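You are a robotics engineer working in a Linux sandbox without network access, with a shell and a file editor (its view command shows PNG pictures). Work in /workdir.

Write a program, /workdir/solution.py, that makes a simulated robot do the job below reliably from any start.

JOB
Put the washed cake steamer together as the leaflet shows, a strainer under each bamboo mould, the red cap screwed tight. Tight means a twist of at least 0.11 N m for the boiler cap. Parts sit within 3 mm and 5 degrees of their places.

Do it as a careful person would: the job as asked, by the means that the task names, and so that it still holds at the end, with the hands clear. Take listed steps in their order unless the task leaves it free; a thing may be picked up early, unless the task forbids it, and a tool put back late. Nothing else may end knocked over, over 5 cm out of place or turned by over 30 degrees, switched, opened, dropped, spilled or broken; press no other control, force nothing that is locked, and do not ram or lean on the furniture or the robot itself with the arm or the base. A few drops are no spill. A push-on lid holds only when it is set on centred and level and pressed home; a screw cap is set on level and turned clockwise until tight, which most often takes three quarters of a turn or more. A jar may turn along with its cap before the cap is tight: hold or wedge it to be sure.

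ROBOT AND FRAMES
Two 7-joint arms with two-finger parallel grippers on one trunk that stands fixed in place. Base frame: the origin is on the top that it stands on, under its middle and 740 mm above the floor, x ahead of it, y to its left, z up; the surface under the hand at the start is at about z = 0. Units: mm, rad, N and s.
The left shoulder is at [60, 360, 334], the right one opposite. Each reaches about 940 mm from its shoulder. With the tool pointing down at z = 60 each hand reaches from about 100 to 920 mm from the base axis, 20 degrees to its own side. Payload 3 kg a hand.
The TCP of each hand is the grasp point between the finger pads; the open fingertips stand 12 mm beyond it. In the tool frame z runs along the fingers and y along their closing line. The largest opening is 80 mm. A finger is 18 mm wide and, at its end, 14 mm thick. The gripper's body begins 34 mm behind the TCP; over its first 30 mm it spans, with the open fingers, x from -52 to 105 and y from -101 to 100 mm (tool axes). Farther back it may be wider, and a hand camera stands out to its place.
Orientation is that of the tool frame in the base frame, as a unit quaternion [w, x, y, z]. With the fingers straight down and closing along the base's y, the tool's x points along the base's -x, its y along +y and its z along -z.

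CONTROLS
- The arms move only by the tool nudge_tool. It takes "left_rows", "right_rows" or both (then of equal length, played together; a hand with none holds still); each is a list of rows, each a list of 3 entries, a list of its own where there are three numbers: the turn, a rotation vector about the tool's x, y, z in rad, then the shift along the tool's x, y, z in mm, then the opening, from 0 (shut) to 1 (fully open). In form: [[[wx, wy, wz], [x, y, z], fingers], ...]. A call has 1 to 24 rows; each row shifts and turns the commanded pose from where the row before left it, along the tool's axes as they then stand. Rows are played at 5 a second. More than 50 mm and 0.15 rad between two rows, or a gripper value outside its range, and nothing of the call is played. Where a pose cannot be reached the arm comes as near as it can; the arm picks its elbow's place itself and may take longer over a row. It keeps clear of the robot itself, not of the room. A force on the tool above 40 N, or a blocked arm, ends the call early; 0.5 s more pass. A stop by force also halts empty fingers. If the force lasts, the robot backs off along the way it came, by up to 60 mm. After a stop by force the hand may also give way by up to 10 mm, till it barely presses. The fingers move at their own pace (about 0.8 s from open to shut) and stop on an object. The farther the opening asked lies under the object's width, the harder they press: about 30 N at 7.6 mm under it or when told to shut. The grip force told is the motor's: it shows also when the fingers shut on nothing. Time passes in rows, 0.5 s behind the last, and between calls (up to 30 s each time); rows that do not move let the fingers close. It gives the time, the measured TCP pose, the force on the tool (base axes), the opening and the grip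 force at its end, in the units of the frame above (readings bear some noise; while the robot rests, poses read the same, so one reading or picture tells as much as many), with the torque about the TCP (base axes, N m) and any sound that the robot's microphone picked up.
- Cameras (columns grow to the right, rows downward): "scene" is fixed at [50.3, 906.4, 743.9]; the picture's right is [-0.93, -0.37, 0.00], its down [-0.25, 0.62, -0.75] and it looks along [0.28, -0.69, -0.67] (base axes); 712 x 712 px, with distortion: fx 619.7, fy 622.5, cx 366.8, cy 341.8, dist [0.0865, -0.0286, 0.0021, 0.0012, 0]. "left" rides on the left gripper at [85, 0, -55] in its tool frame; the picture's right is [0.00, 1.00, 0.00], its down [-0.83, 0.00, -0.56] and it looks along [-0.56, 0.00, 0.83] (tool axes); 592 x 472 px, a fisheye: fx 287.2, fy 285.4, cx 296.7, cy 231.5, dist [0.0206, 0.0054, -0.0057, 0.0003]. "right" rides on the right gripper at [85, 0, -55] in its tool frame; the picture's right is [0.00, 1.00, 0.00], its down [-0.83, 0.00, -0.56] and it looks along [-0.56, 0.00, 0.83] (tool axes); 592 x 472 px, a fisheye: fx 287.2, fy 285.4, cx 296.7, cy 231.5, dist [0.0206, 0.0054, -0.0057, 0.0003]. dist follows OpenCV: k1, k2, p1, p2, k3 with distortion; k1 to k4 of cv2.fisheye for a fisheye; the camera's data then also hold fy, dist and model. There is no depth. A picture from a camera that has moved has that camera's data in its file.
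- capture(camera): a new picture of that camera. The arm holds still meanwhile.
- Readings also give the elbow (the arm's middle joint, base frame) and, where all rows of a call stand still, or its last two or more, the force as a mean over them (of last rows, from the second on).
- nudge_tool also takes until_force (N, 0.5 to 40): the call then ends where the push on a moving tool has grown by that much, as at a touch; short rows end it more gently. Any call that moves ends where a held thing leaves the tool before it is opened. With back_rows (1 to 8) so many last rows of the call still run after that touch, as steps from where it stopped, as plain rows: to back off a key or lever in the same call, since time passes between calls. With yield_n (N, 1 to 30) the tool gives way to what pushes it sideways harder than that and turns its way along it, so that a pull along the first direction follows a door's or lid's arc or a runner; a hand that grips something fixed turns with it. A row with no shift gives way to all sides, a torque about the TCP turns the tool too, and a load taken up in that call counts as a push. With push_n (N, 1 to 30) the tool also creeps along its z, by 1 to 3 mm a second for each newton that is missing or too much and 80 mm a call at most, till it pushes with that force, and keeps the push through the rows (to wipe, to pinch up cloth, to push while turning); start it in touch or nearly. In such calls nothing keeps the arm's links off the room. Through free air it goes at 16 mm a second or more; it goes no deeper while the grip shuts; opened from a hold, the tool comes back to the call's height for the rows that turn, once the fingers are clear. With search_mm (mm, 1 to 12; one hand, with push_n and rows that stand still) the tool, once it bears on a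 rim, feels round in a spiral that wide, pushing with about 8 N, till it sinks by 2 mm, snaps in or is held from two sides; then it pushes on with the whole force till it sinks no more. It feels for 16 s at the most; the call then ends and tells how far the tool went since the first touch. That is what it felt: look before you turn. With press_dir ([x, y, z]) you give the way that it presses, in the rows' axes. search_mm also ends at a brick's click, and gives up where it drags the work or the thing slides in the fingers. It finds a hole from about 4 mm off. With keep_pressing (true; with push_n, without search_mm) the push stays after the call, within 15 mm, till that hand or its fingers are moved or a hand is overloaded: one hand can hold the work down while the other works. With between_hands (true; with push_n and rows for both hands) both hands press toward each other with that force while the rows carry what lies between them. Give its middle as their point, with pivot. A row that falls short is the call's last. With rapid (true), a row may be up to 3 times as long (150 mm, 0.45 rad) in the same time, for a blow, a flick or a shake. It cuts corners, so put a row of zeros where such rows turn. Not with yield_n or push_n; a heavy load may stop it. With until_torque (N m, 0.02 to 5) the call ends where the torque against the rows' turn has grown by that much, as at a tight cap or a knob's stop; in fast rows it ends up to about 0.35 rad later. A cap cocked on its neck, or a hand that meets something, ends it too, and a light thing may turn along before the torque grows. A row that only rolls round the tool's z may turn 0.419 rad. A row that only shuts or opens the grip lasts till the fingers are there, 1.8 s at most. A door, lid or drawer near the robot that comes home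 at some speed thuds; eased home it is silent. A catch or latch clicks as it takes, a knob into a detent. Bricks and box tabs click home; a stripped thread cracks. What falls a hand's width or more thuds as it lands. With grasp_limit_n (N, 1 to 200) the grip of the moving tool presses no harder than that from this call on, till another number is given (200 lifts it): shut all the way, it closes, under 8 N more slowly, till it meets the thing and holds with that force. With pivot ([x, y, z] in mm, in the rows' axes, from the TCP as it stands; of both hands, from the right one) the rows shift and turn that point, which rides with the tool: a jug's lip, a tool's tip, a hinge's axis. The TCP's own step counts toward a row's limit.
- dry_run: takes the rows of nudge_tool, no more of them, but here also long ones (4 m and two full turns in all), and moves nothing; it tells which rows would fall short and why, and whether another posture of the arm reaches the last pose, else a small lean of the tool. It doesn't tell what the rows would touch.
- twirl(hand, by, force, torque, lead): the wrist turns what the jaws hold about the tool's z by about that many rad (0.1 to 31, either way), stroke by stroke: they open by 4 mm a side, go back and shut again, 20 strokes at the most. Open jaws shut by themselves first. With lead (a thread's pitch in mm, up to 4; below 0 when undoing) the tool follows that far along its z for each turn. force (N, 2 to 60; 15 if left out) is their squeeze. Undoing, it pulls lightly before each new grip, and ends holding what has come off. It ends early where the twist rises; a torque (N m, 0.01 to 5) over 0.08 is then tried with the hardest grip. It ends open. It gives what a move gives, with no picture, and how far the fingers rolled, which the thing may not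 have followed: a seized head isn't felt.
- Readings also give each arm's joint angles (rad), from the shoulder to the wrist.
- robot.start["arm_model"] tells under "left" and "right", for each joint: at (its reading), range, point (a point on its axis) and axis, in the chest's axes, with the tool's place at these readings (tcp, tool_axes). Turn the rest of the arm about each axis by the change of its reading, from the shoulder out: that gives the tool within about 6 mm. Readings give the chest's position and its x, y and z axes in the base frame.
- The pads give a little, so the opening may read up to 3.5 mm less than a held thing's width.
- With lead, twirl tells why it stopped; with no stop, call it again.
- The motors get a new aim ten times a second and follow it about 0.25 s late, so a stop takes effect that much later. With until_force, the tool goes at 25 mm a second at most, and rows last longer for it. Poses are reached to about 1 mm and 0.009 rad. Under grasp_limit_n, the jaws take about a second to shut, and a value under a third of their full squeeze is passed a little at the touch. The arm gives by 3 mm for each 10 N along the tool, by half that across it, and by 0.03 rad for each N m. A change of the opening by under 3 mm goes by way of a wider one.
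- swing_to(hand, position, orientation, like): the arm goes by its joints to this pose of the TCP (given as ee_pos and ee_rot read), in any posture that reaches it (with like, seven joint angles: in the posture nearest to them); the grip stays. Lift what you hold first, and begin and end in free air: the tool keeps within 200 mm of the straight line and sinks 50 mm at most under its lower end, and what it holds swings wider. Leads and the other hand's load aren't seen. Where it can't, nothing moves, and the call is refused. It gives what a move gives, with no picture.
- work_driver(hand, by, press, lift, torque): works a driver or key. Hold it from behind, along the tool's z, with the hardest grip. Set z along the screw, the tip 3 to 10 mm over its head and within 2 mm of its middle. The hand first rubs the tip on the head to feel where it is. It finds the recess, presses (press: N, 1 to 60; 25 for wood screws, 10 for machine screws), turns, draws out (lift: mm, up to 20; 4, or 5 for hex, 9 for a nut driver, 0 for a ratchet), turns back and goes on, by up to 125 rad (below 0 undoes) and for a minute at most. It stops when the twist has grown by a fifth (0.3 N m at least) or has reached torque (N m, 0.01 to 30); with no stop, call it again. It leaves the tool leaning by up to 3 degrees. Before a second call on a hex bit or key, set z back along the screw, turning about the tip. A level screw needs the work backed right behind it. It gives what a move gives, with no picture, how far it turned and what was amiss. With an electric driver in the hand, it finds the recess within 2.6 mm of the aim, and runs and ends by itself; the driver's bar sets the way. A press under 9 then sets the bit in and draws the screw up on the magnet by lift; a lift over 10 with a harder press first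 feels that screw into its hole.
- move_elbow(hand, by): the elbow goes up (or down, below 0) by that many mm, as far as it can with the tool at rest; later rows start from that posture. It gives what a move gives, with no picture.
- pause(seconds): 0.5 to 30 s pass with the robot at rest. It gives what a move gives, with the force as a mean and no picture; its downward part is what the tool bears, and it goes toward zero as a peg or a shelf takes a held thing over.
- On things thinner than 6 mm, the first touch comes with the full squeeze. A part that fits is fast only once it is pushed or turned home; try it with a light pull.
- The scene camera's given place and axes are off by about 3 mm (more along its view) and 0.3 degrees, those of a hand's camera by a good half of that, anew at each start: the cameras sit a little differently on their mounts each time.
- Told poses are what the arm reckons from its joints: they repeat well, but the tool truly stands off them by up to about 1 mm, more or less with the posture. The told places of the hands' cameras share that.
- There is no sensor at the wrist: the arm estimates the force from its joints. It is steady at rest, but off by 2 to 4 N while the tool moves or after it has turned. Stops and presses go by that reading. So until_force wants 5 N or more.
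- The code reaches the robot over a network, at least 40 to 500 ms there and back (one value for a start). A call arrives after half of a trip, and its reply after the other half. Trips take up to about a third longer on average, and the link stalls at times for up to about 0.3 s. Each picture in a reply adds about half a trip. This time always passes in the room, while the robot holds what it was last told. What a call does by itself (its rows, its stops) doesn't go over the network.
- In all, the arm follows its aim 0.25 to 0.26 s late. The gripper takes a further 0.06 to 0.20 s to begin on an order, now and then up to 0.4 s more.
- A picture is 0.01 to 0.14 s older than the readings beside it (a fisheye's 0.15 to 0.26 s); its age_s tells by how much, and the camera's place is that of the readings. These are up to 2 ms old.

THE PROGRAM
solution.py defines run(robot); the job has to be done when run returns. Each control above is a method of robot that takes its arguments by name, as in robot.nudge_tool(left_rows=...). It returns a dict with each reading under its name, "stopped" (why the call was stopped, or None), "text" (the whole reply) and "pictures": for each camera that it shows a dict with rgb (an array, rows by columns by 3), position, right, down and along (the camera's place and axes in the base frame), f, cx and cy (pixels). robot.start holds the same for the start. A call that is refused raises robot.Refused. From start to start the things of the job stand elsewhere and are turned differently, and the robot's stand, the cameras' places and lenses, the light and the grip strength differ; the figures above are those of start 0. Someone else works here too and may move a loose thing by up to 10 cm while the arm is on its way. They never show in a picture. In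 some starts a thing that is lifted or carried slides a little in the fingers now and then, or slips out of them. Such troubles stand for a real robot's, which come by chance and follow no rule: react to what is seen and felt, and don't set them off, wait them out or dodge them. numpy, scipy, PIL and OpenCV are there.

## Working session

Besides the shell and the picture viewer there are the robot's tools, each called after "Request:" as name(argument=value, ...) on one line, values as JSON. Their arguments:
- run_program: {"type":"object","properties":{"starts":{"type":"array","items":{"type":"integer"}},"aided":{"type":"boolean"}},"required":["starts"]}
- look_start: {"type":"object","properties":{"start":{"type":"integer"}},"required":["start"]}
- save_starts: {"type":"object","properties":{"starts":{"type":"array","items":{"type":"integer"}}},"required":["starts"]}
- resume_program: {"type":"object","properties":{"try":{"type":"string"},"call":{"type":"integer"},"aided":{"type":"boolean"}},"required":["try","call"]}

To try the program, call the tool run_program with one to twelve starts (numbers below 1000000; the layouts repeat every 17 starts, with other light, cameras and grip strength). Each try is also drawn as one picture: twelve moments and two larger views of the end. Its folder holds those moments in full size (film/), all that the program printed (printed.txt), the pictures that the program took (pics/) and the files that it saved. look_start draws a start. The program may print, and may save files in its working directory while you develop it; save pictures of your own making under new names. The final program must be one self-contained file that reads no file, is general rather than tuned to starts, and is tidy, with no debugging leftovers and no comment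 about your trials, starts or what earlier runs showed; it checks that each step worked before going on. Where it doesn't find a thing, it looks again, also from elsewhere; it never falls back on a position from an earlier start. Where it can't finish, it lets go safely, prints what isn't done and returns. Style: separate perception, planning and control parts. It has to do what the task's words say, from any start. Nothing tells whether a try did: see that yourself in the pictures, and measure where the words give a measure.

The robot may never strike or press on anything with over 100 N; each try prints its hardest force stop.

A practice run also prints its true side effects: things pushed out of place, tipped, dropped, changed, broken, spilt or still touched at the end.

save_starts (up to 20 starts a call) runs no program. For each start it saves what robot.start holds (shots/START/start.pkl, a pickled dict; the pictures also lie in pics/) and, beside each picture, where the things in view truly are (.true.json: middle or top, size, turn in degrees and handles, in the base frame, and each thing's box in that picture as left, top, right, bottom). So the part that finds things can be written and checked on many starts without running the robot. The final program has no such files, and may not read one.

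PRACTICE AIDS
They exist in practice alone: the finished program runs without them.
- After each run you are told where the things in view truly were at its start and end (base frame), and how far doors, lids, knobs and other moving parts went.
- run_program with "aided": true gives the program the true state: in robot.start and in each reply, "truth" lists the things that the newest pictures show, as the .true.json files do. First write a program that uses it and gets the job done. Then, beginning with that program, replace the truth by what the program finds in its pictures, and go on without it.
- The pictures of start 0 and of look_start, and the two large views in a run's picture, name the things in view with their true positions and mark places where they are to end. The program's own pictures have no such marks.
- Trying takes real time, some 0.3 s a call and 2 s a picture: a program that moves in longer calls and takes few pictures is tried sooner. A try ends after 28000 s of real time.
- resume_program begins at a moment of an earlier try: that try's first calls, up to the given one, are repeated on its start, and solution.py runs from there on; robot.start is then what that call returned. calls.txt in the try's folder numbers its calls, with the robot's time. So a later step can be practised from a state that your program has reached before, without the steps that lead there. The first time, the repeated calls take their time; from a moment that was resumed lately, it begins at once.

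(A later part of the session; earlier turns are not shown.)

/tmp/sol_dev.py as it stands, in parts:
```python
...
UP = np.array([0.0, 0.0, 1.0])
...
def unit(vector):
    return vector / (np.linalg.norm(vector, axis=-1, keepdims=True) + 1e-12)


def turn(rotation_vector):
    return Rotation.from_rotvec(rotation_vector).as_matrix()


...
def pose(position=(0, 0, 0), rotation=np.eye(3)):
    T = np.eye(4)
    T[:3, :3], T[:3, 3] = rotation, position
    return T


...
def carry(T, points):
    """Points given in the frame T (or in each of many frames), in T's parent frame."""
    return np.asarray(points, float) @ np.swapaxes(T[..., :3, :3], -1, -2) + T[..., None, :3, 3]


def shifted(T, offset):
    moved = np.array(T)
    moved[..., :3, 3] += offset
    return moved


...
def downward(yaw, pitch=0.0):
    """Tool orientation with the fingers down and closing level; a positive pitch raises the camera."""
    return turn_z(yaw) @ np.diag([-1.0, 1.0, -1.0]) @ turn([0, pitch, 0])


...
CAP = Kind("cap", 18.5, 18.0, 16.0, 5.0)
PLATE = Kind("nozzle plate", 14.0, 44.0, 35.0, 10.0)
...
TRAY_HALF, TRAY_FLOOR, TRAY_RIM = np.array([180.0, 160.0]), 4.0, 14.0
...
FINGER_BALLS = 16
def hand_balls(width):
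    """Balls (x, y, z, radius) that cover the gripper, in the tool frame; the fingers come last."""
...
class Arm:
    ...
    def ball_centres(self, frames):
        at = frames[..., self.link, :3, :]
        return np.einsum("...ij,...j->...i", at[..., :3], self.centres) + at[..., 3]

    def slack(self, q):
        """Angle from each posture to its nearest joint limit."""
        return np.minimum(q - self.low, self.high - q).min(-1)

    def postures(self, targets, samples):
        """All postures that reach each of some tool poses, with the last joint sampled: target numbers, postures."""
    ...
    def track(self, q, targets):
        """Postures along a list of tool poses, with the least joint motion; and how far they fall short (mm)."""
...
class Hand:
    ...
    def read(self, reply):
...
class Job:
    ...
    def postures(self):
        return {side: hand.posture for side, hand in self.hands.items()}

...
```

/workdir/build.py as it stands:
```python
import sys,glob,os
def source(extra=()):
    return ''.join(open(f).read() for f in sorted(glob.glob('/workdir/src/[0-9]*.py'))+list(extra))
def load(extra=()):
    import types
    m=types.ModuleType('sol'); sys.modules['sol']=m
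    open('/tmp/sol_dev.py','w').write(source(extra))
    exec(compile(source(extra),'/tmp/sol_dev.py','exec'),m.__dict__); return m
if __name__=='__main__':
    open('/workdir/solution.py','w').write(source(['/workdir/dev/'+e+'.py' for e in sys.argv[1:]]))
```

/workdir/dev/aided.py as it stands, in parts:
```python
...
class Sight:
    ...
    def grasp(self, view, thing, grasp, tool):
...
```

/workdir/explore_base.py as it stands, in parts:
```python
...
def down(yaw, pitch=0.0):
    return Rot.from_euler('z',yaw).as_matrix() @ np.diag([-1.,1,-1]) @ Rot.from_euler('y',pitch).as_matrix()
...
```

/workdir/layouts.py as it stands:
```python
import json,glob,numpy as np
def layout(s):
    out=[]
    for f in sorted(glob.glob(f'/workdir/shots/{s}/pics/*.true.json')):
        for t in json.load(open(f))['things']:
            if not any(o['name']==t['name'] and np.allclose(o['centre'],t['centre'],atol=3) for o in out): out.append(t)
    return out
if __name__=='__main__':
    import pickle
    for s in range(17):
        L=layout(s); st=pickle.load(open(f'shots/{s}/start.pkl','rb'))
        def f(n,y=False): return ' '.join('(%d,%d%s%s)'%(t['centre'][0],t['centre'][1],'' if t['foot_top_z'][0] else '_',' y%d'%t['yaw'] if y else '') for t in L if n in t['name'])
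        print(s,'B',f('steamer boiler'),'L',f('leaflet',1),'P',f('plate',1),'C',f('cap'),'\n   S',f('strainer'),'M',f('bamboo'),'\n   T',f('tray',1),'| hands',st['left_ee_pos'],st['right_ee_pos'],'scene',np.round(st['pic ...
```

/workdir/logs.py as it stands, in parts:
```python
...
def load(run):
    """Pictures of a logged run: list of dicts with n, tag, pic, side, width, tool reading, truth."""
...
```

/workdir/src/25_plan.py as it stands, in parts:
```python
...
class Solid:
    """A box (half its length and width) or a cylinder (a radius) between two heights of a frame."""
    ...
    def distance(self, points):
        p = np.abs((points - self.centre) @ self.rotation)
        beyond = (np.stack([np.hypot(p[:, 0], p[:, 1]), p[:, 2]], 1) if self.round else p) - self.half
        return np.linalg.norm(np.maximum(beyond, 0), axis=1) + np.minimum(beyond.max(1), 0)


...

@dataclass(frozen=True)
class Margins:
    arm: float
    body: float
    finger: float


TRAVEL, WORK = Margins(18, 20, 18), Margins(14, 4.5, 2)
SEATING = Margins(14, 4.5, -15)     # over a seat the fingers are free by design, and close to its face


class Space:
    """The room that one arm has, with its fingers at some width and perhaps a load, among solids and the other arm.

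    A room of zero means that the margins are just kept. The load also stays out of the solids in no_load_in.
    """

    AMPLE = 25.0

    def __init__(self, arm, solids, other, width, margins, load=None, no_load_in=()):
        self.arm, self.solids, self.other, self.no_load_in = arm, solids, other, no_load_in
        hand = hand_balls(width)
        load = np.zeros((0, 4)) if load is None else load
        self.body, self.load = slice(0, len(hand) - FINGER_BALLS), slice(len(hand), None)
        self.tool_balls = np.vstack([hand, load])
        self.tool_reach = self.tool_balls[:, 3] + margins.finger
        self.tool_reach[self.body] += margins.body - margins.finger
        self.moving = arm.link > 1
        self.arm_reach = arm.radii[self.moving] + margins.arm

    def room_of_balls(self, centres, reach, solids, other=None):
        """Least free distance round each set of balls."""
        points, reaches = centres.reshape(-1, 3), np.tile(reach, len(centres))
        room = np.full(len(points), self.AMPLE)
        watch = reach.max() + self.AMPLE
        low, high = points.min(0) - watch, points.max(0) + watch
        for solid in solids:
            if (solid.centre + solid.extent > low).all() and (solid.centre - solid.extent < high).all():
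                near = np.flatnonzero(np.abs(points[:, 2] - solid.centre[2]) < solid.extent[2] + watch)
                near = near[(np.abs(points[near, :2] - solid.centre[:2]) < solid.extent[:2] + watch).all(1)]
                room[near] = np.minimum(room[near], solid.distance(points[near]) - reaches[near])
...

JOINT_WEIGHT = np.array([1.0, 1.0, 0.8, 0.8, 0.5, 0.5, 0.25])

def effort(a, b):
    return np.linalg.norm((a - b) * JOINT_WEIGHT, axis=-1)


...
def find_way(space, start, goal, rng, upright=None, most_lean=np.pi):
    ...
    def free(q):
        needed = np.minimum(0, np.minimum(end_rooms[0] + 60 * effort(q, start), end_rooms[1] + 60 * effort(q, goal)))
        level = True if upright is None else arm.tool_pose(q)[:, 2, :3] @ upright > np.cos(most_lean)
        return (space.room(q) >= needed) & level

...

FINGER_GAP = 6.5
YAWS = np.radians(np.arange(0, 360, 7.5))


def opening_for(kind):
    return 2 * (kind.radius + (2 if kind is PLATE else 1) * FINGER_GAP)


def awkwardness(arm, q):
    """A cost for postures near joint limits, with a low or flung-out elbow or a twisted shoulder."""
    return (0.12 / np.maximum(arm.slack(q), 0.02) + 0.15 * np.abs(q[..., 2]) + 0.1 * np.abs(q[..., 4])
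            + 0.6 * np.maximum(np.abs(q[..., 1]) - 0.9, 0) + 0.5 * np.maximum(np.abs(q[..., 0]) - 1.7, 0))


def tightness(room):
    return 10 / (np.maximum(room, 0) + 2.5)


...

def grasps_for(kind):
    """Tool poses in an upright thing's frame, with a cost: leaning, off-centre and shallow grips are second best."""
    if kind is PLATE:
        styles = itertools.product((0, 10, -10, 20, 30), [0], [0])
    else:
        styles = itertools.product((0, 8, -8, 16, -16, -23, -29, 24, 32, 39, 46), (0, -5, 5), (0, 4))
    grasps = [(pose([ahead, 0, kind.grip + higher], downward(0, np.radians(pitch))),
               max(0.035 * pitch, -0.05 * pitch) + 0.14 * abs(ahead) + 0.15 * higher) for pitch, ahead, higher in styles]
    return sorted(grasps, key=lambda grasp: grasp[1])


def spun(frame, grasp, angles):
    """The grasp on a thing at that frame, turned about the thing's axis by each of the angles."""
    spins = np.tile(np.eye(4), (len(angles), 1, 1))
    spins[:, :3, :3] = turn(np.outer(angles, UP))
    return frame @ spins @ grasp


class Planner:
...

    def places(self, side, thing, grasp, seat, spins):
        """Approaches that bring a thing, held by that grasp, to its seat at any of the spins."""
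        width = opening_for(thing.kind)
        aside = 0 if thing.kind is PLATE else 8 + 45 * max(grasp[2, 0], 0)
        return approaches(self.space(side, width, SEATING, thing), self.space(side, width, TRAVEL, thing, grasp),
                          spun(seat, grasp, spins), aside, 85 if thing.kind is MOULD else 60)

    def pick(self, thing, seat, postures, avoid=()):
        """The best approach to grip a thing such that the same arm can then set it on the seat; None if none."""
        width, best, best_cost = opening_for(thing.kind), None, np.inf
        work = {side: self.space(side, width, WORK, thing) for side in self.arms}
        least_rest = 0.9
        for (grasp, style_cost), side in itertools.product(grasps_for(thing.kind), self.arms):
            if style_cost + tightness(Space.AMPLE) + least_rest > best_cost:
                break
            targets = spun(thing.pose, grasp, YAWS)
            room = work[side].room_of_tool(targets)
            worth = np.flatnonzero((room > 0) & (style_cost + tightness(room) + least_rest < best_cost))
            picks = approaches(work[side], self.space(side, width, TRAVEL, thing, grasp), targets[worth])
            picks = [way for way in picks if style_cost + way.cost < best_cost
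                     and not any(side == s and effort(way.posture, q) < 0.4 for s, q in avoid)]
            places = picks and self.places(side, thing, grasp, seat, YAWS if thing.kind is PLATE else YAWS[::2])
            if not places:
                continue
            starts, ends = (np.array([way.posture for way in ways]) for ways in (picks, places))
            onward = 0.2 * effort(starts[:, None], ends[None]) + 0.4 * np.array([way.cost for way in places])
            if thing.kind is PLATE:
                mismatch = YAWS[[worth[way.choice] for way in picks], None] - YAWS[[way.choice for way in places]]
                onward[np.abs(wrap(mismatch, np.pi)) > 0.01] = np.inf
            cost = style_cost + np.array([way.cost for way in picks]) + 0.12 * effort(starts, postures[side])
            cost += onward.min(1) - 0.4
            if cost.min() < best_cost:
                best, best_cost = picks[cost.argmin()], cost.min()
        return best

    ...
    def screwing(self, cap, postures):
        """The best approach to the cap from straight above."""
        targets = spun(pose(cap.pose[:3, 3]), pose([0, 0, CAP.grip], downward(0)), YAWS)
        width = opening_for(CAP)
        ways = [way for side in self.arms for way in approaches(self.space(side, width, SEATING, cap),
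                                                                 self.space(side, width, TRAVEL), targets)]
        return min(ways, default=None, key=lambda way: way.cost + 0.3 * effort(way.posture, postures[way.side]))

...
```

View /workdir/my/a2.png

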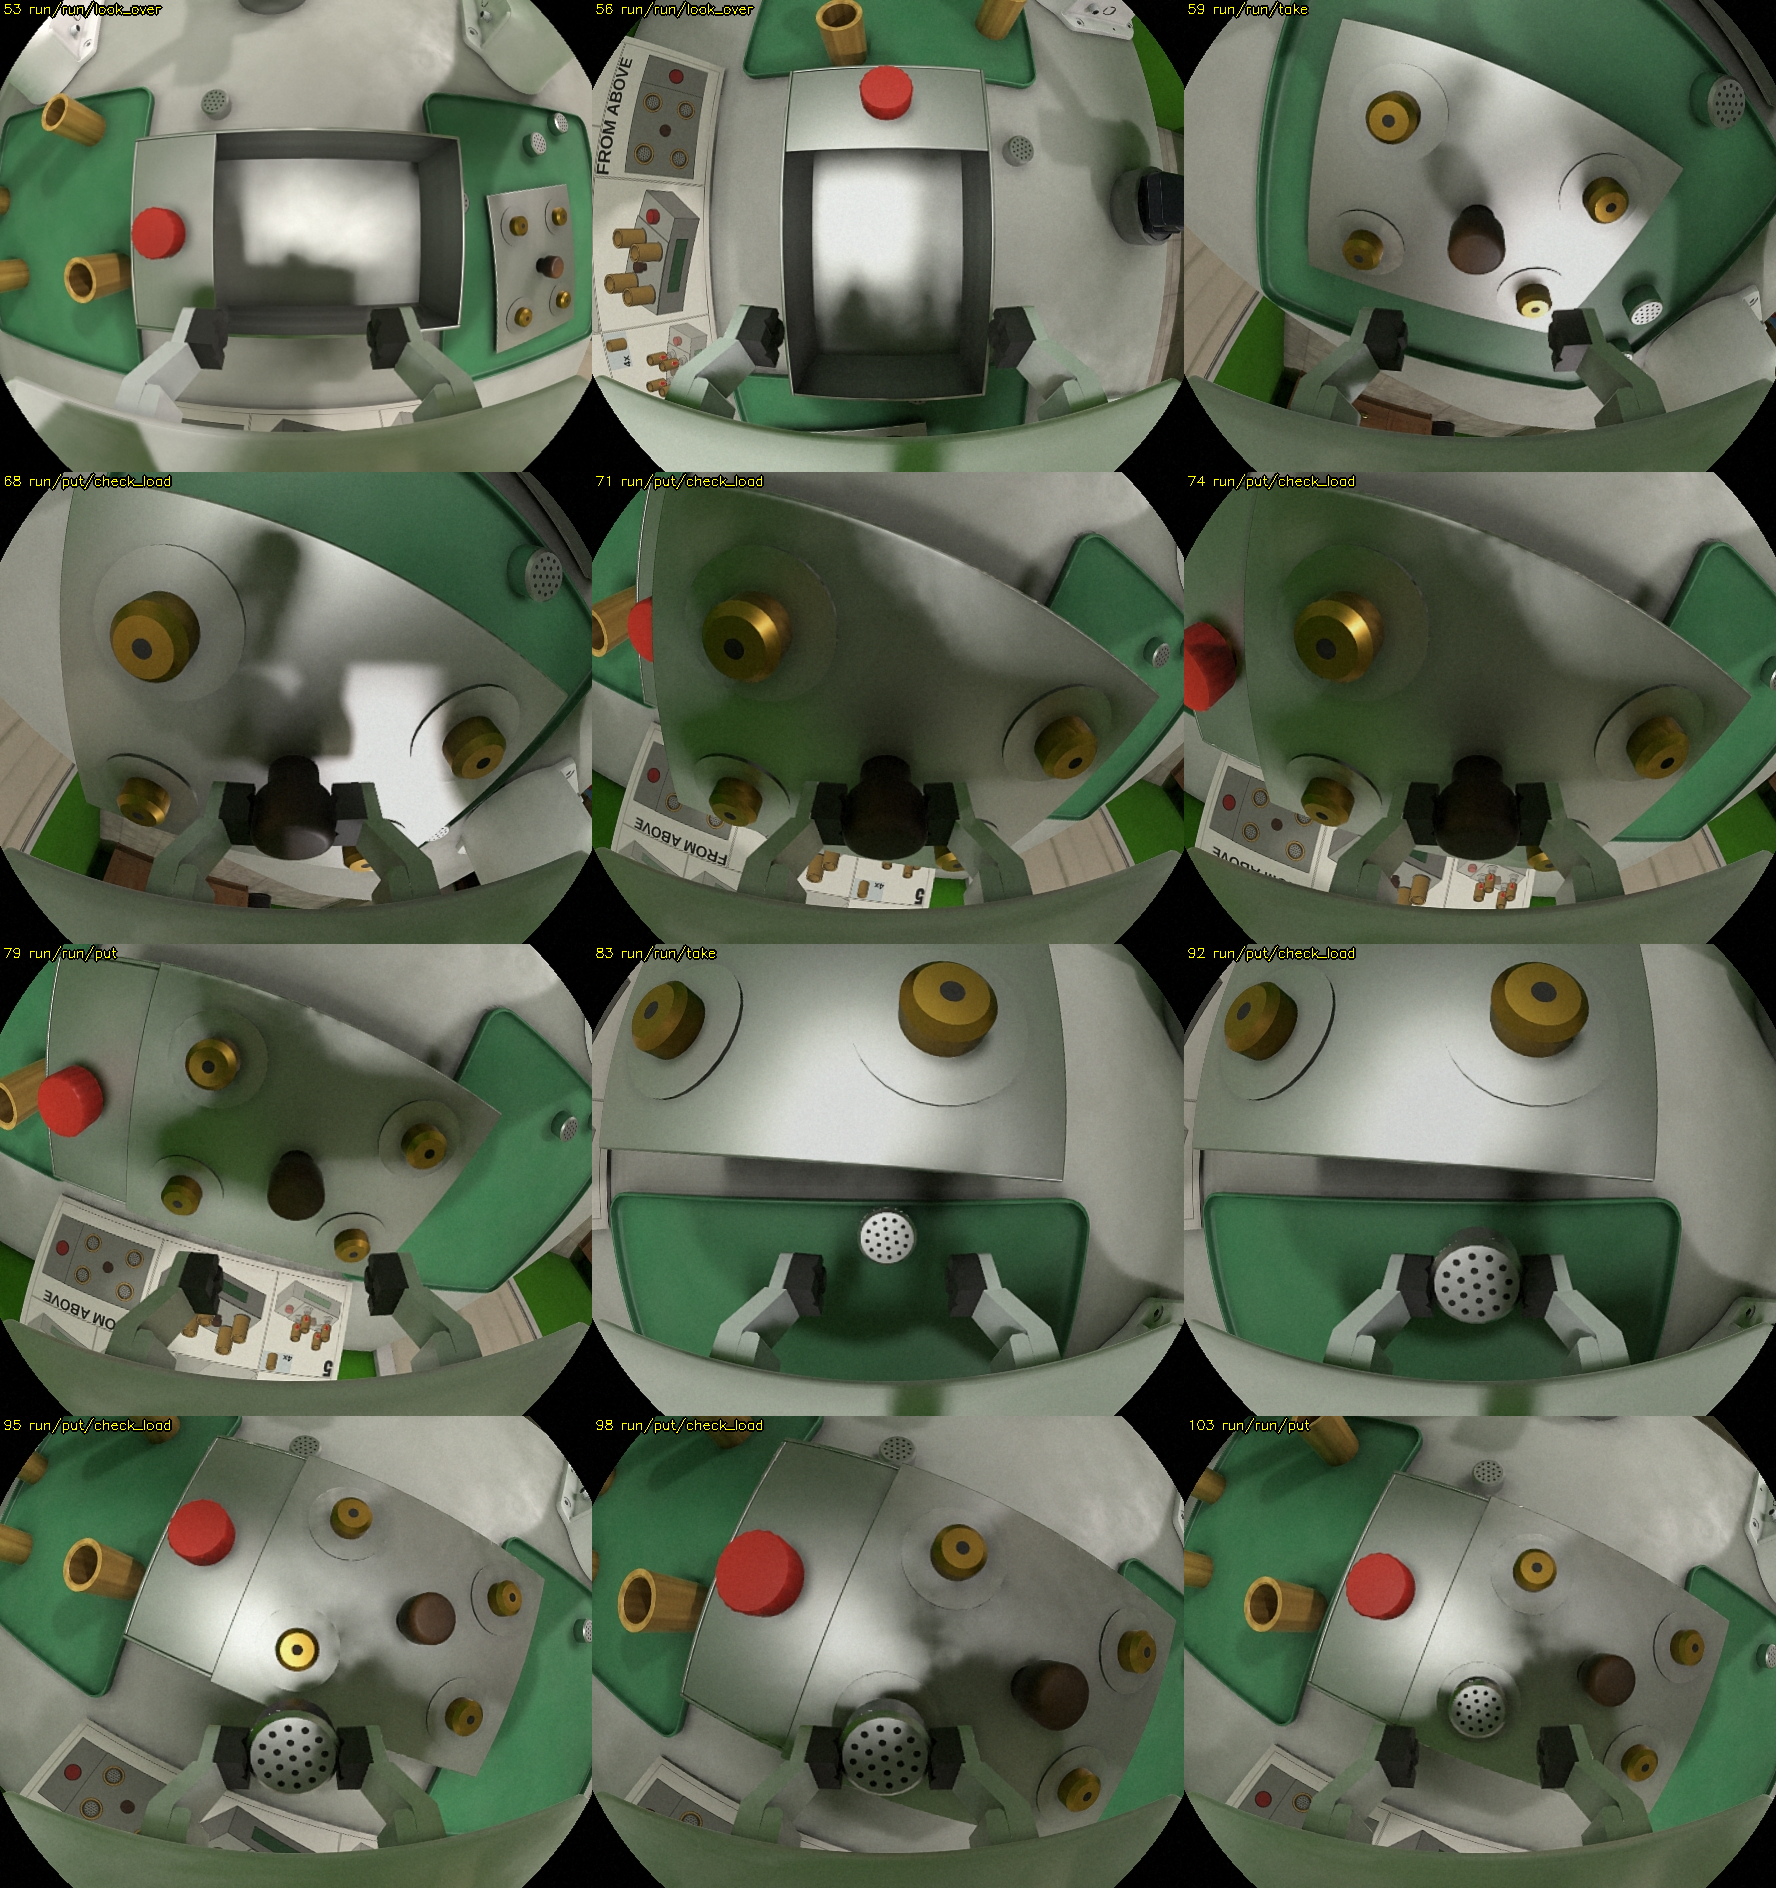

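```bash
cd /workdir && export OMP_NUM_THREADS=1 OPENBLAS_NUM_THREADS=1 && cat > m10.py <<'EOF'
import pickle, numpy as np, build, sys
np.set_printoptions(precision=2,suppress=True,linewidth=200,sign=' ')
S=build.load(); R=S.Rotation
L=pickle.load(open('runs/%s/log.pkl'%sys.argv[1],'rb'))
def P(r,s):
    w,x,y,z=r[s+'_ee_rot']; return S.pose(r[s+'_ee_pos'],R.from_quat([x,y,z,w]).as_matrix())
aim={s:P(L[0][3],s) for s in S.OTHER}
for n,name,kw,r,tag in L[1:int(sys.argv[2])]:
    if name=='swing_to':
        s=kw['hand']; w,x,y,z=kw['orientation']; aim[s]=S.pose(kw['position'],R.from_quat([x,y,z,w]).as_matrix())
    elif name=='nudge_tool':
        s='left' if 'left_rows' in kw else 'right'; a0=aim[s]
        for row in kw[s+'_rows']: aim[s]=aim[s]@S.pose(row[1],S.turn(row[0]))
    elif name=='twirl': aim[kw['hand']]=P(r,kw['hand']); continue
    else: continue
    T=P(r,s)
    print(n,name[:5],s[0],'/'.join(tag[-4:-2])[:14].ljust(14),'move',(aim[s][:3,3]-a0[:3,3]) if name!='swing_to' else '','err',T[:3,3]-aim[s][:3,3],'mrad',(R.from_matrix(T[:3,:3]@aim[s][:3,:3].T).as_rotvec()*1000).round(),'STOP' if r['stopped'] else '')
    if r['stopped']: aim[s]=T
EOF
python3 m10.py 009_start4 104 | cut -c1-150
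```

```text
1 nudge l run/survey     move [-0.  0. 70.] err [ 0.3 -0.1  0.8] mrad [ 0. -2.  0.] 
2 nudge r run/survey     move [-0.  0. 70.] err [-0.3 -0.1  0.6] mrad [ 2.  0.  0.] 
3 swing r go/rest        move  err [ 0.2 -0.1 -0.5] mrad [-0. -5.  0.] 
4 swing l look_over/go   move  err [-0.3  -0.1  -0.01] mrad [-1. -1.  3.] 
6 swing l look_over/go   move  err [-0.1  -0.8  -0.31] mrad [-3.  3. -1.] 
8 swing l look_over/go   move  err [ 0.2   0.2   0.29] mrad [-3. -1.  3.] 
10 swing l go/rest        move  err [ 0.2 -0.4  0.2] mrad [ 1.  1.  4.] 
11 swing r look_over/go   move  err [ 0.2  -0.2   0.19] mrad [-1. -1. -2.] 
13 nudge l run/take       move [ 0.  0.  0.] err [ 0.3  0.1 -0. ] mrad [ 1.  1.  4.] 
14 swing r go/rest        move  err [-0.2  0.2  0.5] mrad [ 2. -1. -0.] 
15 swing l take/go        move  err [-0.5   1.12  1.15] mrad [-3. -1.  3.] 
16 swing l take/go        move  err [-0.1  0.8  0.5] mrad [ 2. -1.  4.] 
18 nudge l run/take       move [-0.  0. -0.] err [ 0.1 -0.3  0.4] mrad [-1. -2.  4.] 
19 nudge l run/take       move [  0.   0. -38.] err [ 0.  -0.2 -0. ] mrad [-1. -2.  4.] 
20 nudge l run/take       move [  0.   0. -22.] err [ 0.   0.3 -0. ] mrad [-1. -2.  4.] 
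21 nudge l take/grip      move [ 0.  0.  0.] err [-0.2  0.2  0.1] mrad [-1. -2. -3.] 
22 nudge l run/take       move [  0.   0.  60.] err [-0.5  0.3 -0.7] mrad [-1. -2. -3.] 
24 swing l put/go         move  err [ 0.7   0.41  0.6 ] mrad [-3. -2.  1.] 
26 nudge l run/put        move [-7.38  3.08  0.  ] err [-0.22  0.73  0.2 ] mrad [-3. -2. -1.] 
27 nudge l run/put        move [  0.   0. -49.] err [-0.02  0.03 -0.5 ] mrad [-1. -0.  1.] 
29 nudge l run/put        move [ 0.02 -0.03 -1.5 ] err [ 0.46 -0.05 -0.1 ] mrad [-3. -2.  1.] 
30 nudge l put/trim       move [-0.48  0.07 -0.4 ] err [ 0.74 -0.12  0.2 ] mrad [-4. -2.  0.] 
31 nudge l run/put        move [ -0.   0. -13.] err [ 0.44 -0.02  3.9 ] mrad [-6. -3.  0.] STOP
32 nudge l run/put        move [ 0.  0.  0.] err [ 0.   0.  -0.1] mrad [ 7.  3.  0.] 
33 nudge l run/put        move [ 0.02 -0.03 60.  ] err [ 0.18  0.13 -0.1 ] mrad [ 3. -1.  1.] 
36 nudge l run/screw      move [  0.28   0.03 -40.1 ] err [-0.1  0.4  0. ] mrad [ 6. -1. -2.] 
37 nudge l run/screw      move [  0.   0. -20.] err [ 0.   0.2 -0.1] mrad [ 6. -1. -2.] 
50 nudge l run/screw      move [  0.   0.  70.] err [-0.5 -0.5  0. ] mrad [ 0.  0.  0.] 
52 swing l look_over/go   move  err [-0.1   0.3   0.09] mrad [-4.  3.  1.] 
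54 swing l go/rest        move  err [-0.1  0.7  0.2] mrad [-4. -5.  1.] 
55 swing r look_over/go   move  err [-0.5   0.3  -0.11] mrad [-2.  2.  2.] 
57 nudge r run/take       move [ 0.  0.  0.] err [-0.2   0.    0.09] mrad [ 1.  2.  1.] 
58 swing r take/go        move  err [-0.3 -0.4  0.1] mrad [-3.  4. -1.] 
60 nudge r run/take       move [ 0.  0.  0.] err [-0.3 -0.3  0.4] mrad [ 1.  2. -3.] 
61 nudge r run/take       move [  0.   0. -31.] err [ 0.   0.4  0.7] mrad [ 1.  2. -3.] 
62 nudge r take/trim      move [ 0.  -0.4 -0.7] err [-0.1 -0.3 -0.4] mrad [ 2.  3.  3.] 
63 nudge r take/trim      move [ 0.1  0.7  1.1] err [-0.4  0.2  0.1] mrad [ 3. -4.  0.] 
64 nudge r take/trim      move [ 0.3 -0.5 -0.5] err [ 0.2  0.   0.4] mrad [ 3. -2. -3.] 
65 nudge r run/take       move [  0.  -0. -29.] err [ 0.1 -0.3 -0.1] mrad [ 3. -2. -3.] 
66 nudge r take/grip      move [ 0.  0.  0.] err [ 0.2 -0.4  0.1] mrad [ 3. -2. -3.] 
67 nudge r run/take       move [-0.4  0.2 60.1] err [ 0.1 -0.5 -0.6] mrad [-1.  3. -3.] 
69 swing r put/go         move  err [-0.49 -0.14 -0.34] mrad [ 1.  1.  2.] 
70 swing r put/go         move  err [-0.09  0.22  0.1 ] mrad [ 4. -3.  1.] 
72 nudge r run/put        move [-1.09 -0.78  0.1 ] err [ 0.2  0.2  0.3] mrad [-0. -0.  2.] 
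73 nudge r run/put        move [  0.   0. -44.] err [-0.1  0.4  0.1] mrad [-0. -0.  2.] 
75 nudge r run/put        move [ 0.  0. -2.] err [-0.2  0.5  0. ] mrad [-0. -0.  2.] 
76 nudge r run/put        move [  0.   0. -18.] err [-0.2  0.8  4.6] mrad [-0.  2.  2.] STOP
77 nudge r run/put        move [ 0.  0.  0.] err [ 0.   0.1  0.1] mrad [ 0. -2. -0.] 
78 nudge r run/put        move [ 0.2 -0.8 59.4] err [-0.4 -0.4  0.4] mrad [-0. -0.  2.] 
80 nudge r run/take       move [ 0.  0.  0.] err [-0.3 -0.3  0.4] mrad [ 0.  0. -6.] 
81 swing r take/go        move  err [ 0.12  0.19 -0.04] mrad [ 0. -0. -1.] 
82 swing r take/go        move  err [ 0.39 -0.28 -0.2 ] mrad [ 1.  2.  5.] 
84 nudge r run/take       move [ 0. -0. -0.] err [ 0.39 -0.28 -0.  ] mrad [ 4.  1.  2.] 
85 nudge r run/take       move [  0.   0. -38.] err [ 0.59  0.32  0.2 ] mrad [ 4.  1.  2.] 
86 nudge r take/trim      move [-0.59 -0.32 -0.2 ] err [ 0.08 -0.07 -0.1 ] mrad [-2.  2.  4.] 
87 nudge r take/trim      move [ 0.51  0.38  0.3 ] err [-0.32 -0.05  0.4 ] mrad [ 1.  2. -2.] 
88 nudge r take/trim      move [ 0.41 -0.02 -0.5 ] err [ 0.37  0.06  0.4 ] mrad [ 4.  3. -0.] 
89 nudge r run/take       move [  0.   0. -22.] err [ 0.37 -0.04  0.6 ] mrad [ 3.  5. -1.] 
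90 nudge r take/grip      move [ 0.  0.  0.] err [ 0.37 -0.14  0.2 ] mrad [ 3.  5. -1.] 
91 nudge r run/take       move [-0.32 -0.05 60.4 ] err [ 0.29  0.02  0.4 ] mrad [ 2.  2.  2.] 
93 swing r put/go         move  err [ 0.06  0.34  0.16] mrad [-6.  1.  1.] 
94 swing r put/go         move  err [-0.17 -0.53  0.1 ] mrad [ 1. -1. -2.] 
96 nudge r run/put        move [-31.16 -11.51   0.6 ] err [-0.31  0.08 -0.2 ] mrad [ 2. -0.  0.] 
97 nudge r run/put        move [  0.  -0. -39.] err [-0.21 -0.12 -0.2 ] mrad [ 1.  1.  0.] 
99 nudge r run/put        move [ 0.21  0.12 -1.8 ] err [-0.51 -0.25 -0.29] mrad [ 1.  1.  0.] 
100 nudge r run/put        move [  0.  -0. -23.] err [-0.11 -0.25  5.01] mrad [ 1.  1. -2.] STOP
101 nudge r run/put        move [ 0.  0.  0.] err [-0.1  0.   0. ] mrad [ 0.  0.  0.] 
102 nudge r run/put        move [-0.09  0.12 58.8 ] err [ 0.19  0.08  0.2 ] mrad [ 1. -1. -2.] 
```

```bash
cd /workdir && grep -n "BOILER\|twirl" runs/009_start4/printed.txt | cut -c1-420 | head -20; python3 - <<'EOF'
import pickle
L=pickle.load(open('/workdir/runs/009_start4/log.pkl','rb'))
b={e[0]:e for e in L}
for n in (31,46,48):
    print(n,[l for l in b[n][3]['text'].split('\n') if not l.startswith(('right','chest'))])
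p=b[17][3]['pictures']['left']; print({k:v for k,v in p.items() if k not in('rgb','truth')})
EOF
```

```text
49:  #38 t66 run/run twirl l  [335.1, -75.4, 123.5] w55.4 F[-1.1, 2.9, 3.9] fingers rolled: 3.997 | strokes: 2
50:twirl 3.997 False [335.1 -75.4 123.5] [-0.16  0.39 -0.82 -2.32  0.5   2.53  2.25]
52:  #40 t94 run/run twirl l  [334.1, -75.2, 121.8] w55.4 F[2.4, 2.1, 3.4] fingers rolled: 3.997 | strokes: 3
53:twirl 3.997 False [334.1 -75.2 121.8] [-0.5   0.3  -0.49 -2.33  0.28  2.56  0.12]
55:  #42 t114 run/run twirl l  [333.4, -76.0, 120.8] w55.4 F[1.9, 1.3, 5.7] fingers rolled: 3.997 | strokes: 3
56:twirl 3.997 False [333.4 -76.  120.8] [-0.31  0.35 -0.68 -2.32  0.39  2.53  0.88]
58:    BOILER now [334.0, 25.0, 57.0] -90.0
59:  #44 t135 run/run twirl l  [333.1, -75.5, 120.4] w56.0 F[0.7, 1.9, 3.8] fingers rolled: 3.997 | strokes: 3
60:twirl 3.997 False [333.1 -75.5 120.4] [-0.13  0.42 -0.85 -2.3   0.54  2.49  1.62]
62:    BOILER now [336.0, 26.0, 57.0] -89.0
63:  #46 t162 run/run twirl l  [333.9, -74.3, 119.1] w55.4 F[2.7, 2.9, 2.7] fingers rolled: 2.897 | strokes: 3 | stopped: the twist at the wrist rose to the torque asked for
64:twirl 2.897 True [333.9 -74.3 119.1] [-0.31  0.35 -0.67 -2.32  0.4   2.53  0.59]
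66:    BOILER now [336.0, 32.0, 57.0] -90.0
67:  #48 t176 run/run twirl l  [331.1, -70.7, 119.1] w54.5 F[1.4, 2.2, 3.9] fingers rolled: 0.035 | strokes: 2 | stopped: the twist at the wrist rose to the torque asked for
68:twirl 0.035 True [331.1 -70.7 119.1] [-0.29  0.35 -0.7  -2.34  0.41  2.54  0.69]
70:    BOILER now [333.0, 33.0, 57.0] -90.0
31 ['time: 49.0', 'left_ee_pos: [334.7, -75.0, 125.1]', 'left_ee_rot: [0.002, 0.197, 0.98, -0.001]', 'left_wrist_force: [-0.8, 1.0, 2.6]', 'left_ft_torque: [-0.17, 0.07, 0.23]', 'left_width: 36.2', 'left_gripper_force: 30.9', 'left_joint angles: [1.038, 0.251, -0.028, 2.353, 0.01, 0.534, 0.606]', 'left_elbow: [143.1, 224.8, 620.0]', "left joints allow a turn about the tool's z of: [4.887, -1.571]", "stopped in row 7 (left hand): the force on the tool changed by as much as was asked; the commanded pose now lies on the row's line, as far along as the tool got"]
46 ['time: 162.0', 'left_ee_pos: [333.9, -74.3, 119.1]', 'left_ee_rot: [-0.015, 0.972, 0.234, 0.0]', 'left_wrist_force: [2.7, 2.9, 2.7]', 'left_mean force: [2.73, 2.69, 2.53]', 'left_ft_torque: [-0.55, 0.24, 0.6]', 'left_width: 55.4', 'left_gripper_force: 0.0', 'left_joint angles: [0.314, 0.353, 0.668, 2.318, -0.403, 0.611, -1.374]', 'left_elbow: [205.9, 258.8, 608.0]', 'fingers rolled: 2.897', 'strokes: 3', 'stopped: the twist at the wrist rose to the torque asked for']
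48 ['time: 175.6', 'left_ee_pos: [331.1, -70.7, 119.1]', 'left_ee_rot: [-0.015, 0.984, 0.178, -0.001]', 'left_wrist_force: [1.4, 2.2, 3.9]', 'left_mean force: [1.09, 2.12, 3.83]', 'left_ft_torque: [-0.44, 0.01, 0.64]', 'left_width: 54.5', 'left_gripper_force: 0.1', 'left_joint angles: [0.288, 0.347, 0.695, 2.335, -0.414, 0.604, -1.478]', 'left_elbow: [205.0, 262.0, 610.1]', 'fingers rolled: 0.035', 'strokes: 2', 'stopped: the twist at the wrist rose to the torque asked for']
{'position': array([ 300.8, -185.6,  135. ]), 'right': array([0.955 , 0.2966, 0.    ]), 'down': array([ 0.2451, -0.7895,  0.5627]), 'along': array([ 0.1669, -0.5375, -0.8267]), 'f': 287.2, 'cx': 296.7, 'cy': 231.5, 'fy': 285.4, 'dist': array([ 0.0206,  0.0054, -0.0057,  0.0003]), 'model': 'fisheye', 'age_s': 0.18}
```

```bash
cd /workdir && python3 - <<'EOF'
s=open('src/25_plan.py').read()
a=s.index('@dataclass(frozen=True)\nclass Margins'); b=s.index('JOINT_WEIGHT =')
s=s[:a]+'''@dataclass(frozen=True)
class Margins:
    arm: float       # what the links, the gripper's body and the fingers or the load keep from things
    body: float
    finger: float
    floor: float     # the height that they all keep
    robot: float     # what they keep from the robot beyond what its own control demands


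TRAVEL = Margins(18, 20, 18, 85, 11)
HOVER = Margins(16, 14, 12, 0, 0)
WORK = Margins(14, 4.5, 2, -20, 0)
SEATING = Margins(14, 4.5, -15, -20, 0)     # over a seat the fingers are free by design, and close to its face


class Space:
    """The room that one arm has, with its fingers at some width and perhaps a load, among solids and the other arm.

    A room of zero means that the margins are just kept. The load also stays out of the solids in no_load_in.
    """

    AMPLE = 25.0
    OWN_GAP, OTHER_GAP, FOOT_RADIUS, FOOT_HEIGHT = 21.0, 36.0, 104.0, 165.0    # the control halts an arm at these

    def __init__(self, arm, solids, other, width, margins, load=None, no_load_in=()):
        self.arm, self.solids, self.other, self.margins, self.no_load_in = arm, solids, other, margins, no_load_in
        self.feet = [Solid(pose(arm.shoulder * [1, side, 0]), self.FOOT_RADIUS, 0, self.FOOT_HEIGHT) for side in (1, -1)]
        hand = hand_balls(width)
        self.tool_balls = hand if load is None else np.vstack([hand, load])
        self.body, self.hand, self.load = slice(len(hand) - FINGER_BALLS), slice(len(hand)), slice(len(hand), None)
        self.tool_reach = self.tool_balls[:, 3] + margins.finger
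        self.tool_reach[self.body] += margins.body - margins.finger

    def room_among(self, centres, reach, solids):
        """Least free distance between each set of balls and some solids."""
        points, reaches = centres.reshape(-1, 3), np.tile(reach, len(centres))
        room = np.full(len(points), self.AMPLE)
        watch = reach.max() + self.AMPLE
        low, high = points.min(0) - watch, points.max(0) + watch
        for solid in solids:
            if (solid.centre + solid.extent > low).all() and (solid.centre - solid.extent < high).all():
                near = np.flatnonzero(np.abs(points[:, 2] - solid.centre[2]) < solid.extent[2] + watch)
                near = near[(np.abs(points[near, :2] - solid.centre[:2]) < solid.extent[:2] + watch).all(1)]
                room[near] = np.minimum(room[near], solid.distance(points[near]) - reaches[near])
        return room.reshape(len(centres), -1).min(1)

    def room_from_other_arm(self, centres, radii):
        points, reach = centres.reshape(-1, 3), radii + self.OTHER_GAP + self.margins.robot
        watch = self.other[:, 3:] + reach.max() + self.AMPLE
        near = self.other[((self.other[:, :3] + watch > points.min(0)) & (self.other[:, :3] - watch < points.max(0))).all(1)]
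        if not len(near):
            return self.AMPLE
        return ((cdist(points, near[:, :3]) - near[:, 3]).min(1).reshape(len(centres), -1) - reach).min(1)

    def room_of_tool(self, poses):
        centres, radii = carry(poses, self.tool_balls[:, :3]), self.tool_balls[:, 3]
        room = np.minimum(self.room_among(centres, self.tool_reach, self.solids), self.room_from_other_arm(centres, radii))
        room = np.minimum(room, self.room_among(centres[:, self.hand], radii[self.hand] + self.margins.robot, self.feet))
        room = np.minimum(room, (centres[:, self.body, 2] - self.tool_reach[self.body]).min(1) - TRAY_FLOOR)
        if self.no_load_in:
            room = np.minimum(room, self.room_among(centres[:, self.load], self.tool_reach[self.load], self.no_load_in))
        return np.minimum(room, (centres[..., 2] - radii).min(1) - self.margins.floor)

    def room_of_arm(self, frames):
        """The room of the links, and that between the far end of the arm and its own near end."""
        arm, margins = self.arm, self.margins
        centres = arm.ball_centres(frames)
        moving, radii = centres[:, arm.link > 1], arm.radii[arm.link > 1]
        room = np.minimum(self.room_among(moving, radii + margins.arm, self.solids), self.room_from_other_arm(moving, radii))
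        room = np.minimum(room, self.room_among(moving, radii + margins.robot, self.feet))
        room = np.minimum(room, (moving[..., 2] - radii).min(1) - max(margins.floor, TRAY_RIM + margins.arm))
        tool = self.tool_balls[::2]
        for balls, radii, near_end in ((carry(frames[:, 8], tool[:, :3]), tool[:, 3], (arm.link > 0) & (arm.link <= 4)),
                                       (centres[:, arm.link >= 5], arm.radii[arm.link >= 5], arm.link <= 2)):
            own = centres[:, near_end]
            squares = ((balls ** 2).sum(-1)[:, :, None] + (own ** 2).sum(-1)[:, None]
                       - 2 * balls @ np.swapaxes(own, 1, 2))
            gaps = np.sqrt(np.maximum(squares, 0)) - radii[:, None] - arm.radii[near_end]
            room = np.minimum(room, gaps.min((1, 2)) - self.OWN_GAP - margins.robot)
        return room

    def room(self, q):
        frames = self.arm.frames(q)
        return np.minimum(self.room_of_tool(frames[:, 8]), self.room_of_arm(frames))


'''+s[b:]
s=s.replace("end_rooms[0] + 60 * effort(q, start), end_rooms[1] + 60 * effort(q, goal)","end_rooms[0] + 100 * effort(q, start), end_rooms[1] + 100 * effort(q, goal)")
a=s.index('@dataclass\nclass Approach'); b=s.index('def grasps_for')
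s=s[:a]+'''@dataclass
class Approach:
    """A way to work: swing to the posture at the first pose, go across to the second and straight down to the third."""
    side: str
    posture: np.ndarray
    poses: np.ndarray
    cost: float
    choice: int


def lowest_free(space, poses, rises):
    """For each pose the least of the rises that frees the tool, or nan."""
    height = np.full(len(poses), np.nan)
    for rise in rises:
        open_ones = np.flatnonzero(np.isnan(height))
        if len(open_ones):
            height[open_ones[space.room_of_tool(shifted(poses[open_ones], rise * UP)) > 1]] = rise
    return height


def approaches(work, hover, travel, targets, aside=0.0, least_rise=45):
    """The best approaches to each of some tool poses.

    The first pose lies away from the arms' feet, and by aside away from the camera's side.
    """
    arm = work.arm
    tool_room = work.room_of_tool(targets) if len(targets) else np.zeros(0)
    choice = np.flatnonzero(tool_room > 0)
    rise = lowest_free(hover, targets[choice], least_rise + np.array([0, 20, 45, 70, 100, 140]))
    choice, rise = choice[np.isfinite(rise)], rise[np.isfinite(rise)]
    above = shifted(targets[choice], rise[:, None] * UP)
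    outward = (above[:, :3, 3] - arm.shoulder * np.where(above[:, 1:2, 3] * arm.shoulder[1] > 0, 1, [1, -1, 1])) * [1, 1, 0]
    first = shifted(above, unit(outward) * np.maximum(235 - np.linalg.norm(outward, axis=1, keepdims=True), 0)
                    - aside * unit(np.cross(above[:, :3, 1], -UP) * [1, 1, 0]))
    first = shifted(first, lowest_free(travel, first, (0, 20, 40, 60, 85, 120))[:, None] * UP)
    corners = np.stack([first, above, targets[choice]], 1)[np.isfinite(first[:, 2, 3])]
    choice = choice[np.isfinite(first[:, 2, 3])]
    if not len(choice):
        return []
    number, q = arm.postures(corners[:, 2], 48)
    number, q = number[arm.slack(q) > JOINT_SLACK], q[arm.slack(q) > JOINT_SLACK]
    if not len(q):
        return []
    room = np.minimum(tool_room[choice[number]], work.room_of_arm(arm.frames(q)))
    order = np.argsort(awkwardness(arm, q) + tightness(room))
    order = order[room[order] > 0]
    if not len(order):
        return []
    best = np.concatenate([order[number[order] == index][:16:3] for index in np.unique(number)])
    choice, corners, q, room = choice[number[best]], corners[number[best]], q[best], room[best]
    steps = [corners[:, k] + share * (corners[:, k - 1] - corners[:, k]) for k in (2, 1) for share in (0.25, 0.5, 0.75, 1)]
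    path, short = arm.track(q, steps)
    room = np.minimum(room, work.room(path[:, :4].reshape(-1, 7)).reshape(len(q), -1).min(1))
    path = np.concatenate([q[:, None], path], 1)
    bustle = np.abs(np.diff(path, axis=1)).sum(1).max(1)
    good = np.flatnonzero((room > 0) & (short < 1) & (arm.slack(path).min(1) > JOINT_SLACK) & (bustle < 1.5))
    for space, index in ((travel, 8), (hover, 7), (hover, 6), (hover, 5)):
        good = good[space.room(path[good, index]) > 0] if len(good) else good
    cost = tightness(room) + awkwardness(arm, path).max(1) + bustle
    return [Approach(arm.side, path[k, -1], corners[k], cost[k], choice[k]) for k in good]


'''+s[b:]
s=s.replace("FINGER_GAP = 6.5\n","FINGER_GAP = 6.5\nJOINT_SLACK = 0.07\n")
s=s.replace("(0, 8, -8, 16, -16, -23, -29, 24, 32, 39, 46)","(0, 8, -8, 16, -16, -23, -29, 24, 32, 39, 46, 51)")
a=s.index('    def places(self')
b=s.index('    def pick(self')
s=s[:a]+'''    def spaces(self, side, margins, thing, grasp):
        """The spaces for the three legs of an approach to where a thing is gripped or set down."""
        width = opening_for(thing.kind)
        return (self.space(side, width, margins, thing), self.space(side, width, HOVER, thing, grasp),
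                self.space(side, width, TRAVEL, thing, grasp))

    def places(self, side, thing, grasp, seat, spins):
        """Approaches that bring a thing, held by that grasp, to its seat at any of the spins."""
        aside = 0 if thing.kind is PLATE else 25 + 45 * max(grasp[2, 0], 0)
        return approaches(*self.spaces(side, SEATING, thing, grasp), spun(seat, grasp, spins), aside, 60)

'''+s[b:]
s=s.replace("picks = approaches(work[side], self.space(side, width, TRAVEL, thing, grasp), targets[worth])",
"picks = len(worth) and approaches(*self.spaces(side, WORK, thing, grasp), targets[worth]) or []")
s=s.replace('''        targets = spun(pose(cap.pose[:3, 3]), pose([0, 0, CAP.grip], downward(0)), YAWS)
        width = opening_for(CAP)
        ways = [way for side in self.arms for way in approaches(self.space(side, width, SEATING, cap),
                                                                 self.space(side, width, TRAVEL), targets)]
''','''        grasp = pose([0, 0, CAP.grip], downward(0))
        targets = spun(pose(cap.pose[:3, 3]), grasp, YAWS)
        ways = [way for side in self.arms for way in approaches(*self.spaces(side, SEATING, cap, grasp), targets, 0, 60)]
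''')
open('src/25_plan.py','w').write(s)
t=open('t_feas.py').read()
t=t.replace("w.cost)\n","w.cost)+' q'+str(w.posture.round(1)[:4])*(w.cost>3.5)\n")
open('t_feas.py','w').write(t)
EOF
export OMP_NUM_THREADS=1 OPENBLAS_NUM_THREADS=1; (timeout 550 python3 t_feas.py 0 1 2 3 4 5 6 7 8 > /tmp/f1.txt 2>&1 &  timeout 550 python3 t_feas.py 9 10 11 12 13 14 15 16 > /tmp/f2.txt 2>&1; wait); cat /tmp/f1.txt /tmp/f2.txt
```

```text
Traceback (most recent call last):
  File "/workdir/t_feas.py", line 30, in <module>
    g=invert(th.pose)@w.poses[2]; r='%s p%d a%d h%d c%.1f'%(w.side[0],round(np.degrees(np.arcsin(g[2,0]))),np.hypot(*g[:2,3]).round(),g[2,3]-kind.grip,w.cost)+' q'+str(w.posture.round(1)[:4])*(w.cost>3.5)
                                                                                                                                                                    ~~~~~~~~~~~~~~~~~~~~~~~~~~~^^~~~~~~~~~~~
TypeError: can't multiply sequence by non-int of type 'numpy.bool'
Traceback (most recent call last):
  File "/workdir/t_feas.py", line 30, in <module>
    g=invert(th.pose)@w.poses[2]; r='%s p%d a%d h%d c%.1f'%(w.side[0],round(np.degrees(np.arcsin(g[2,0]))),np.hypot(*g[:2,3]).round(),g[2,3]-kind.grip,w.cost)+' q'+str(w.posture.round(1)[:4])*(w.cost>3.5)
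                                                                                                                                                                    ~~~~~~~~~~~~~~~~~~~~~~~~~~~^^~~~~~~~~~~~
TypeError: can't multiply sequence by non-int of type 'numpy.bool'
```

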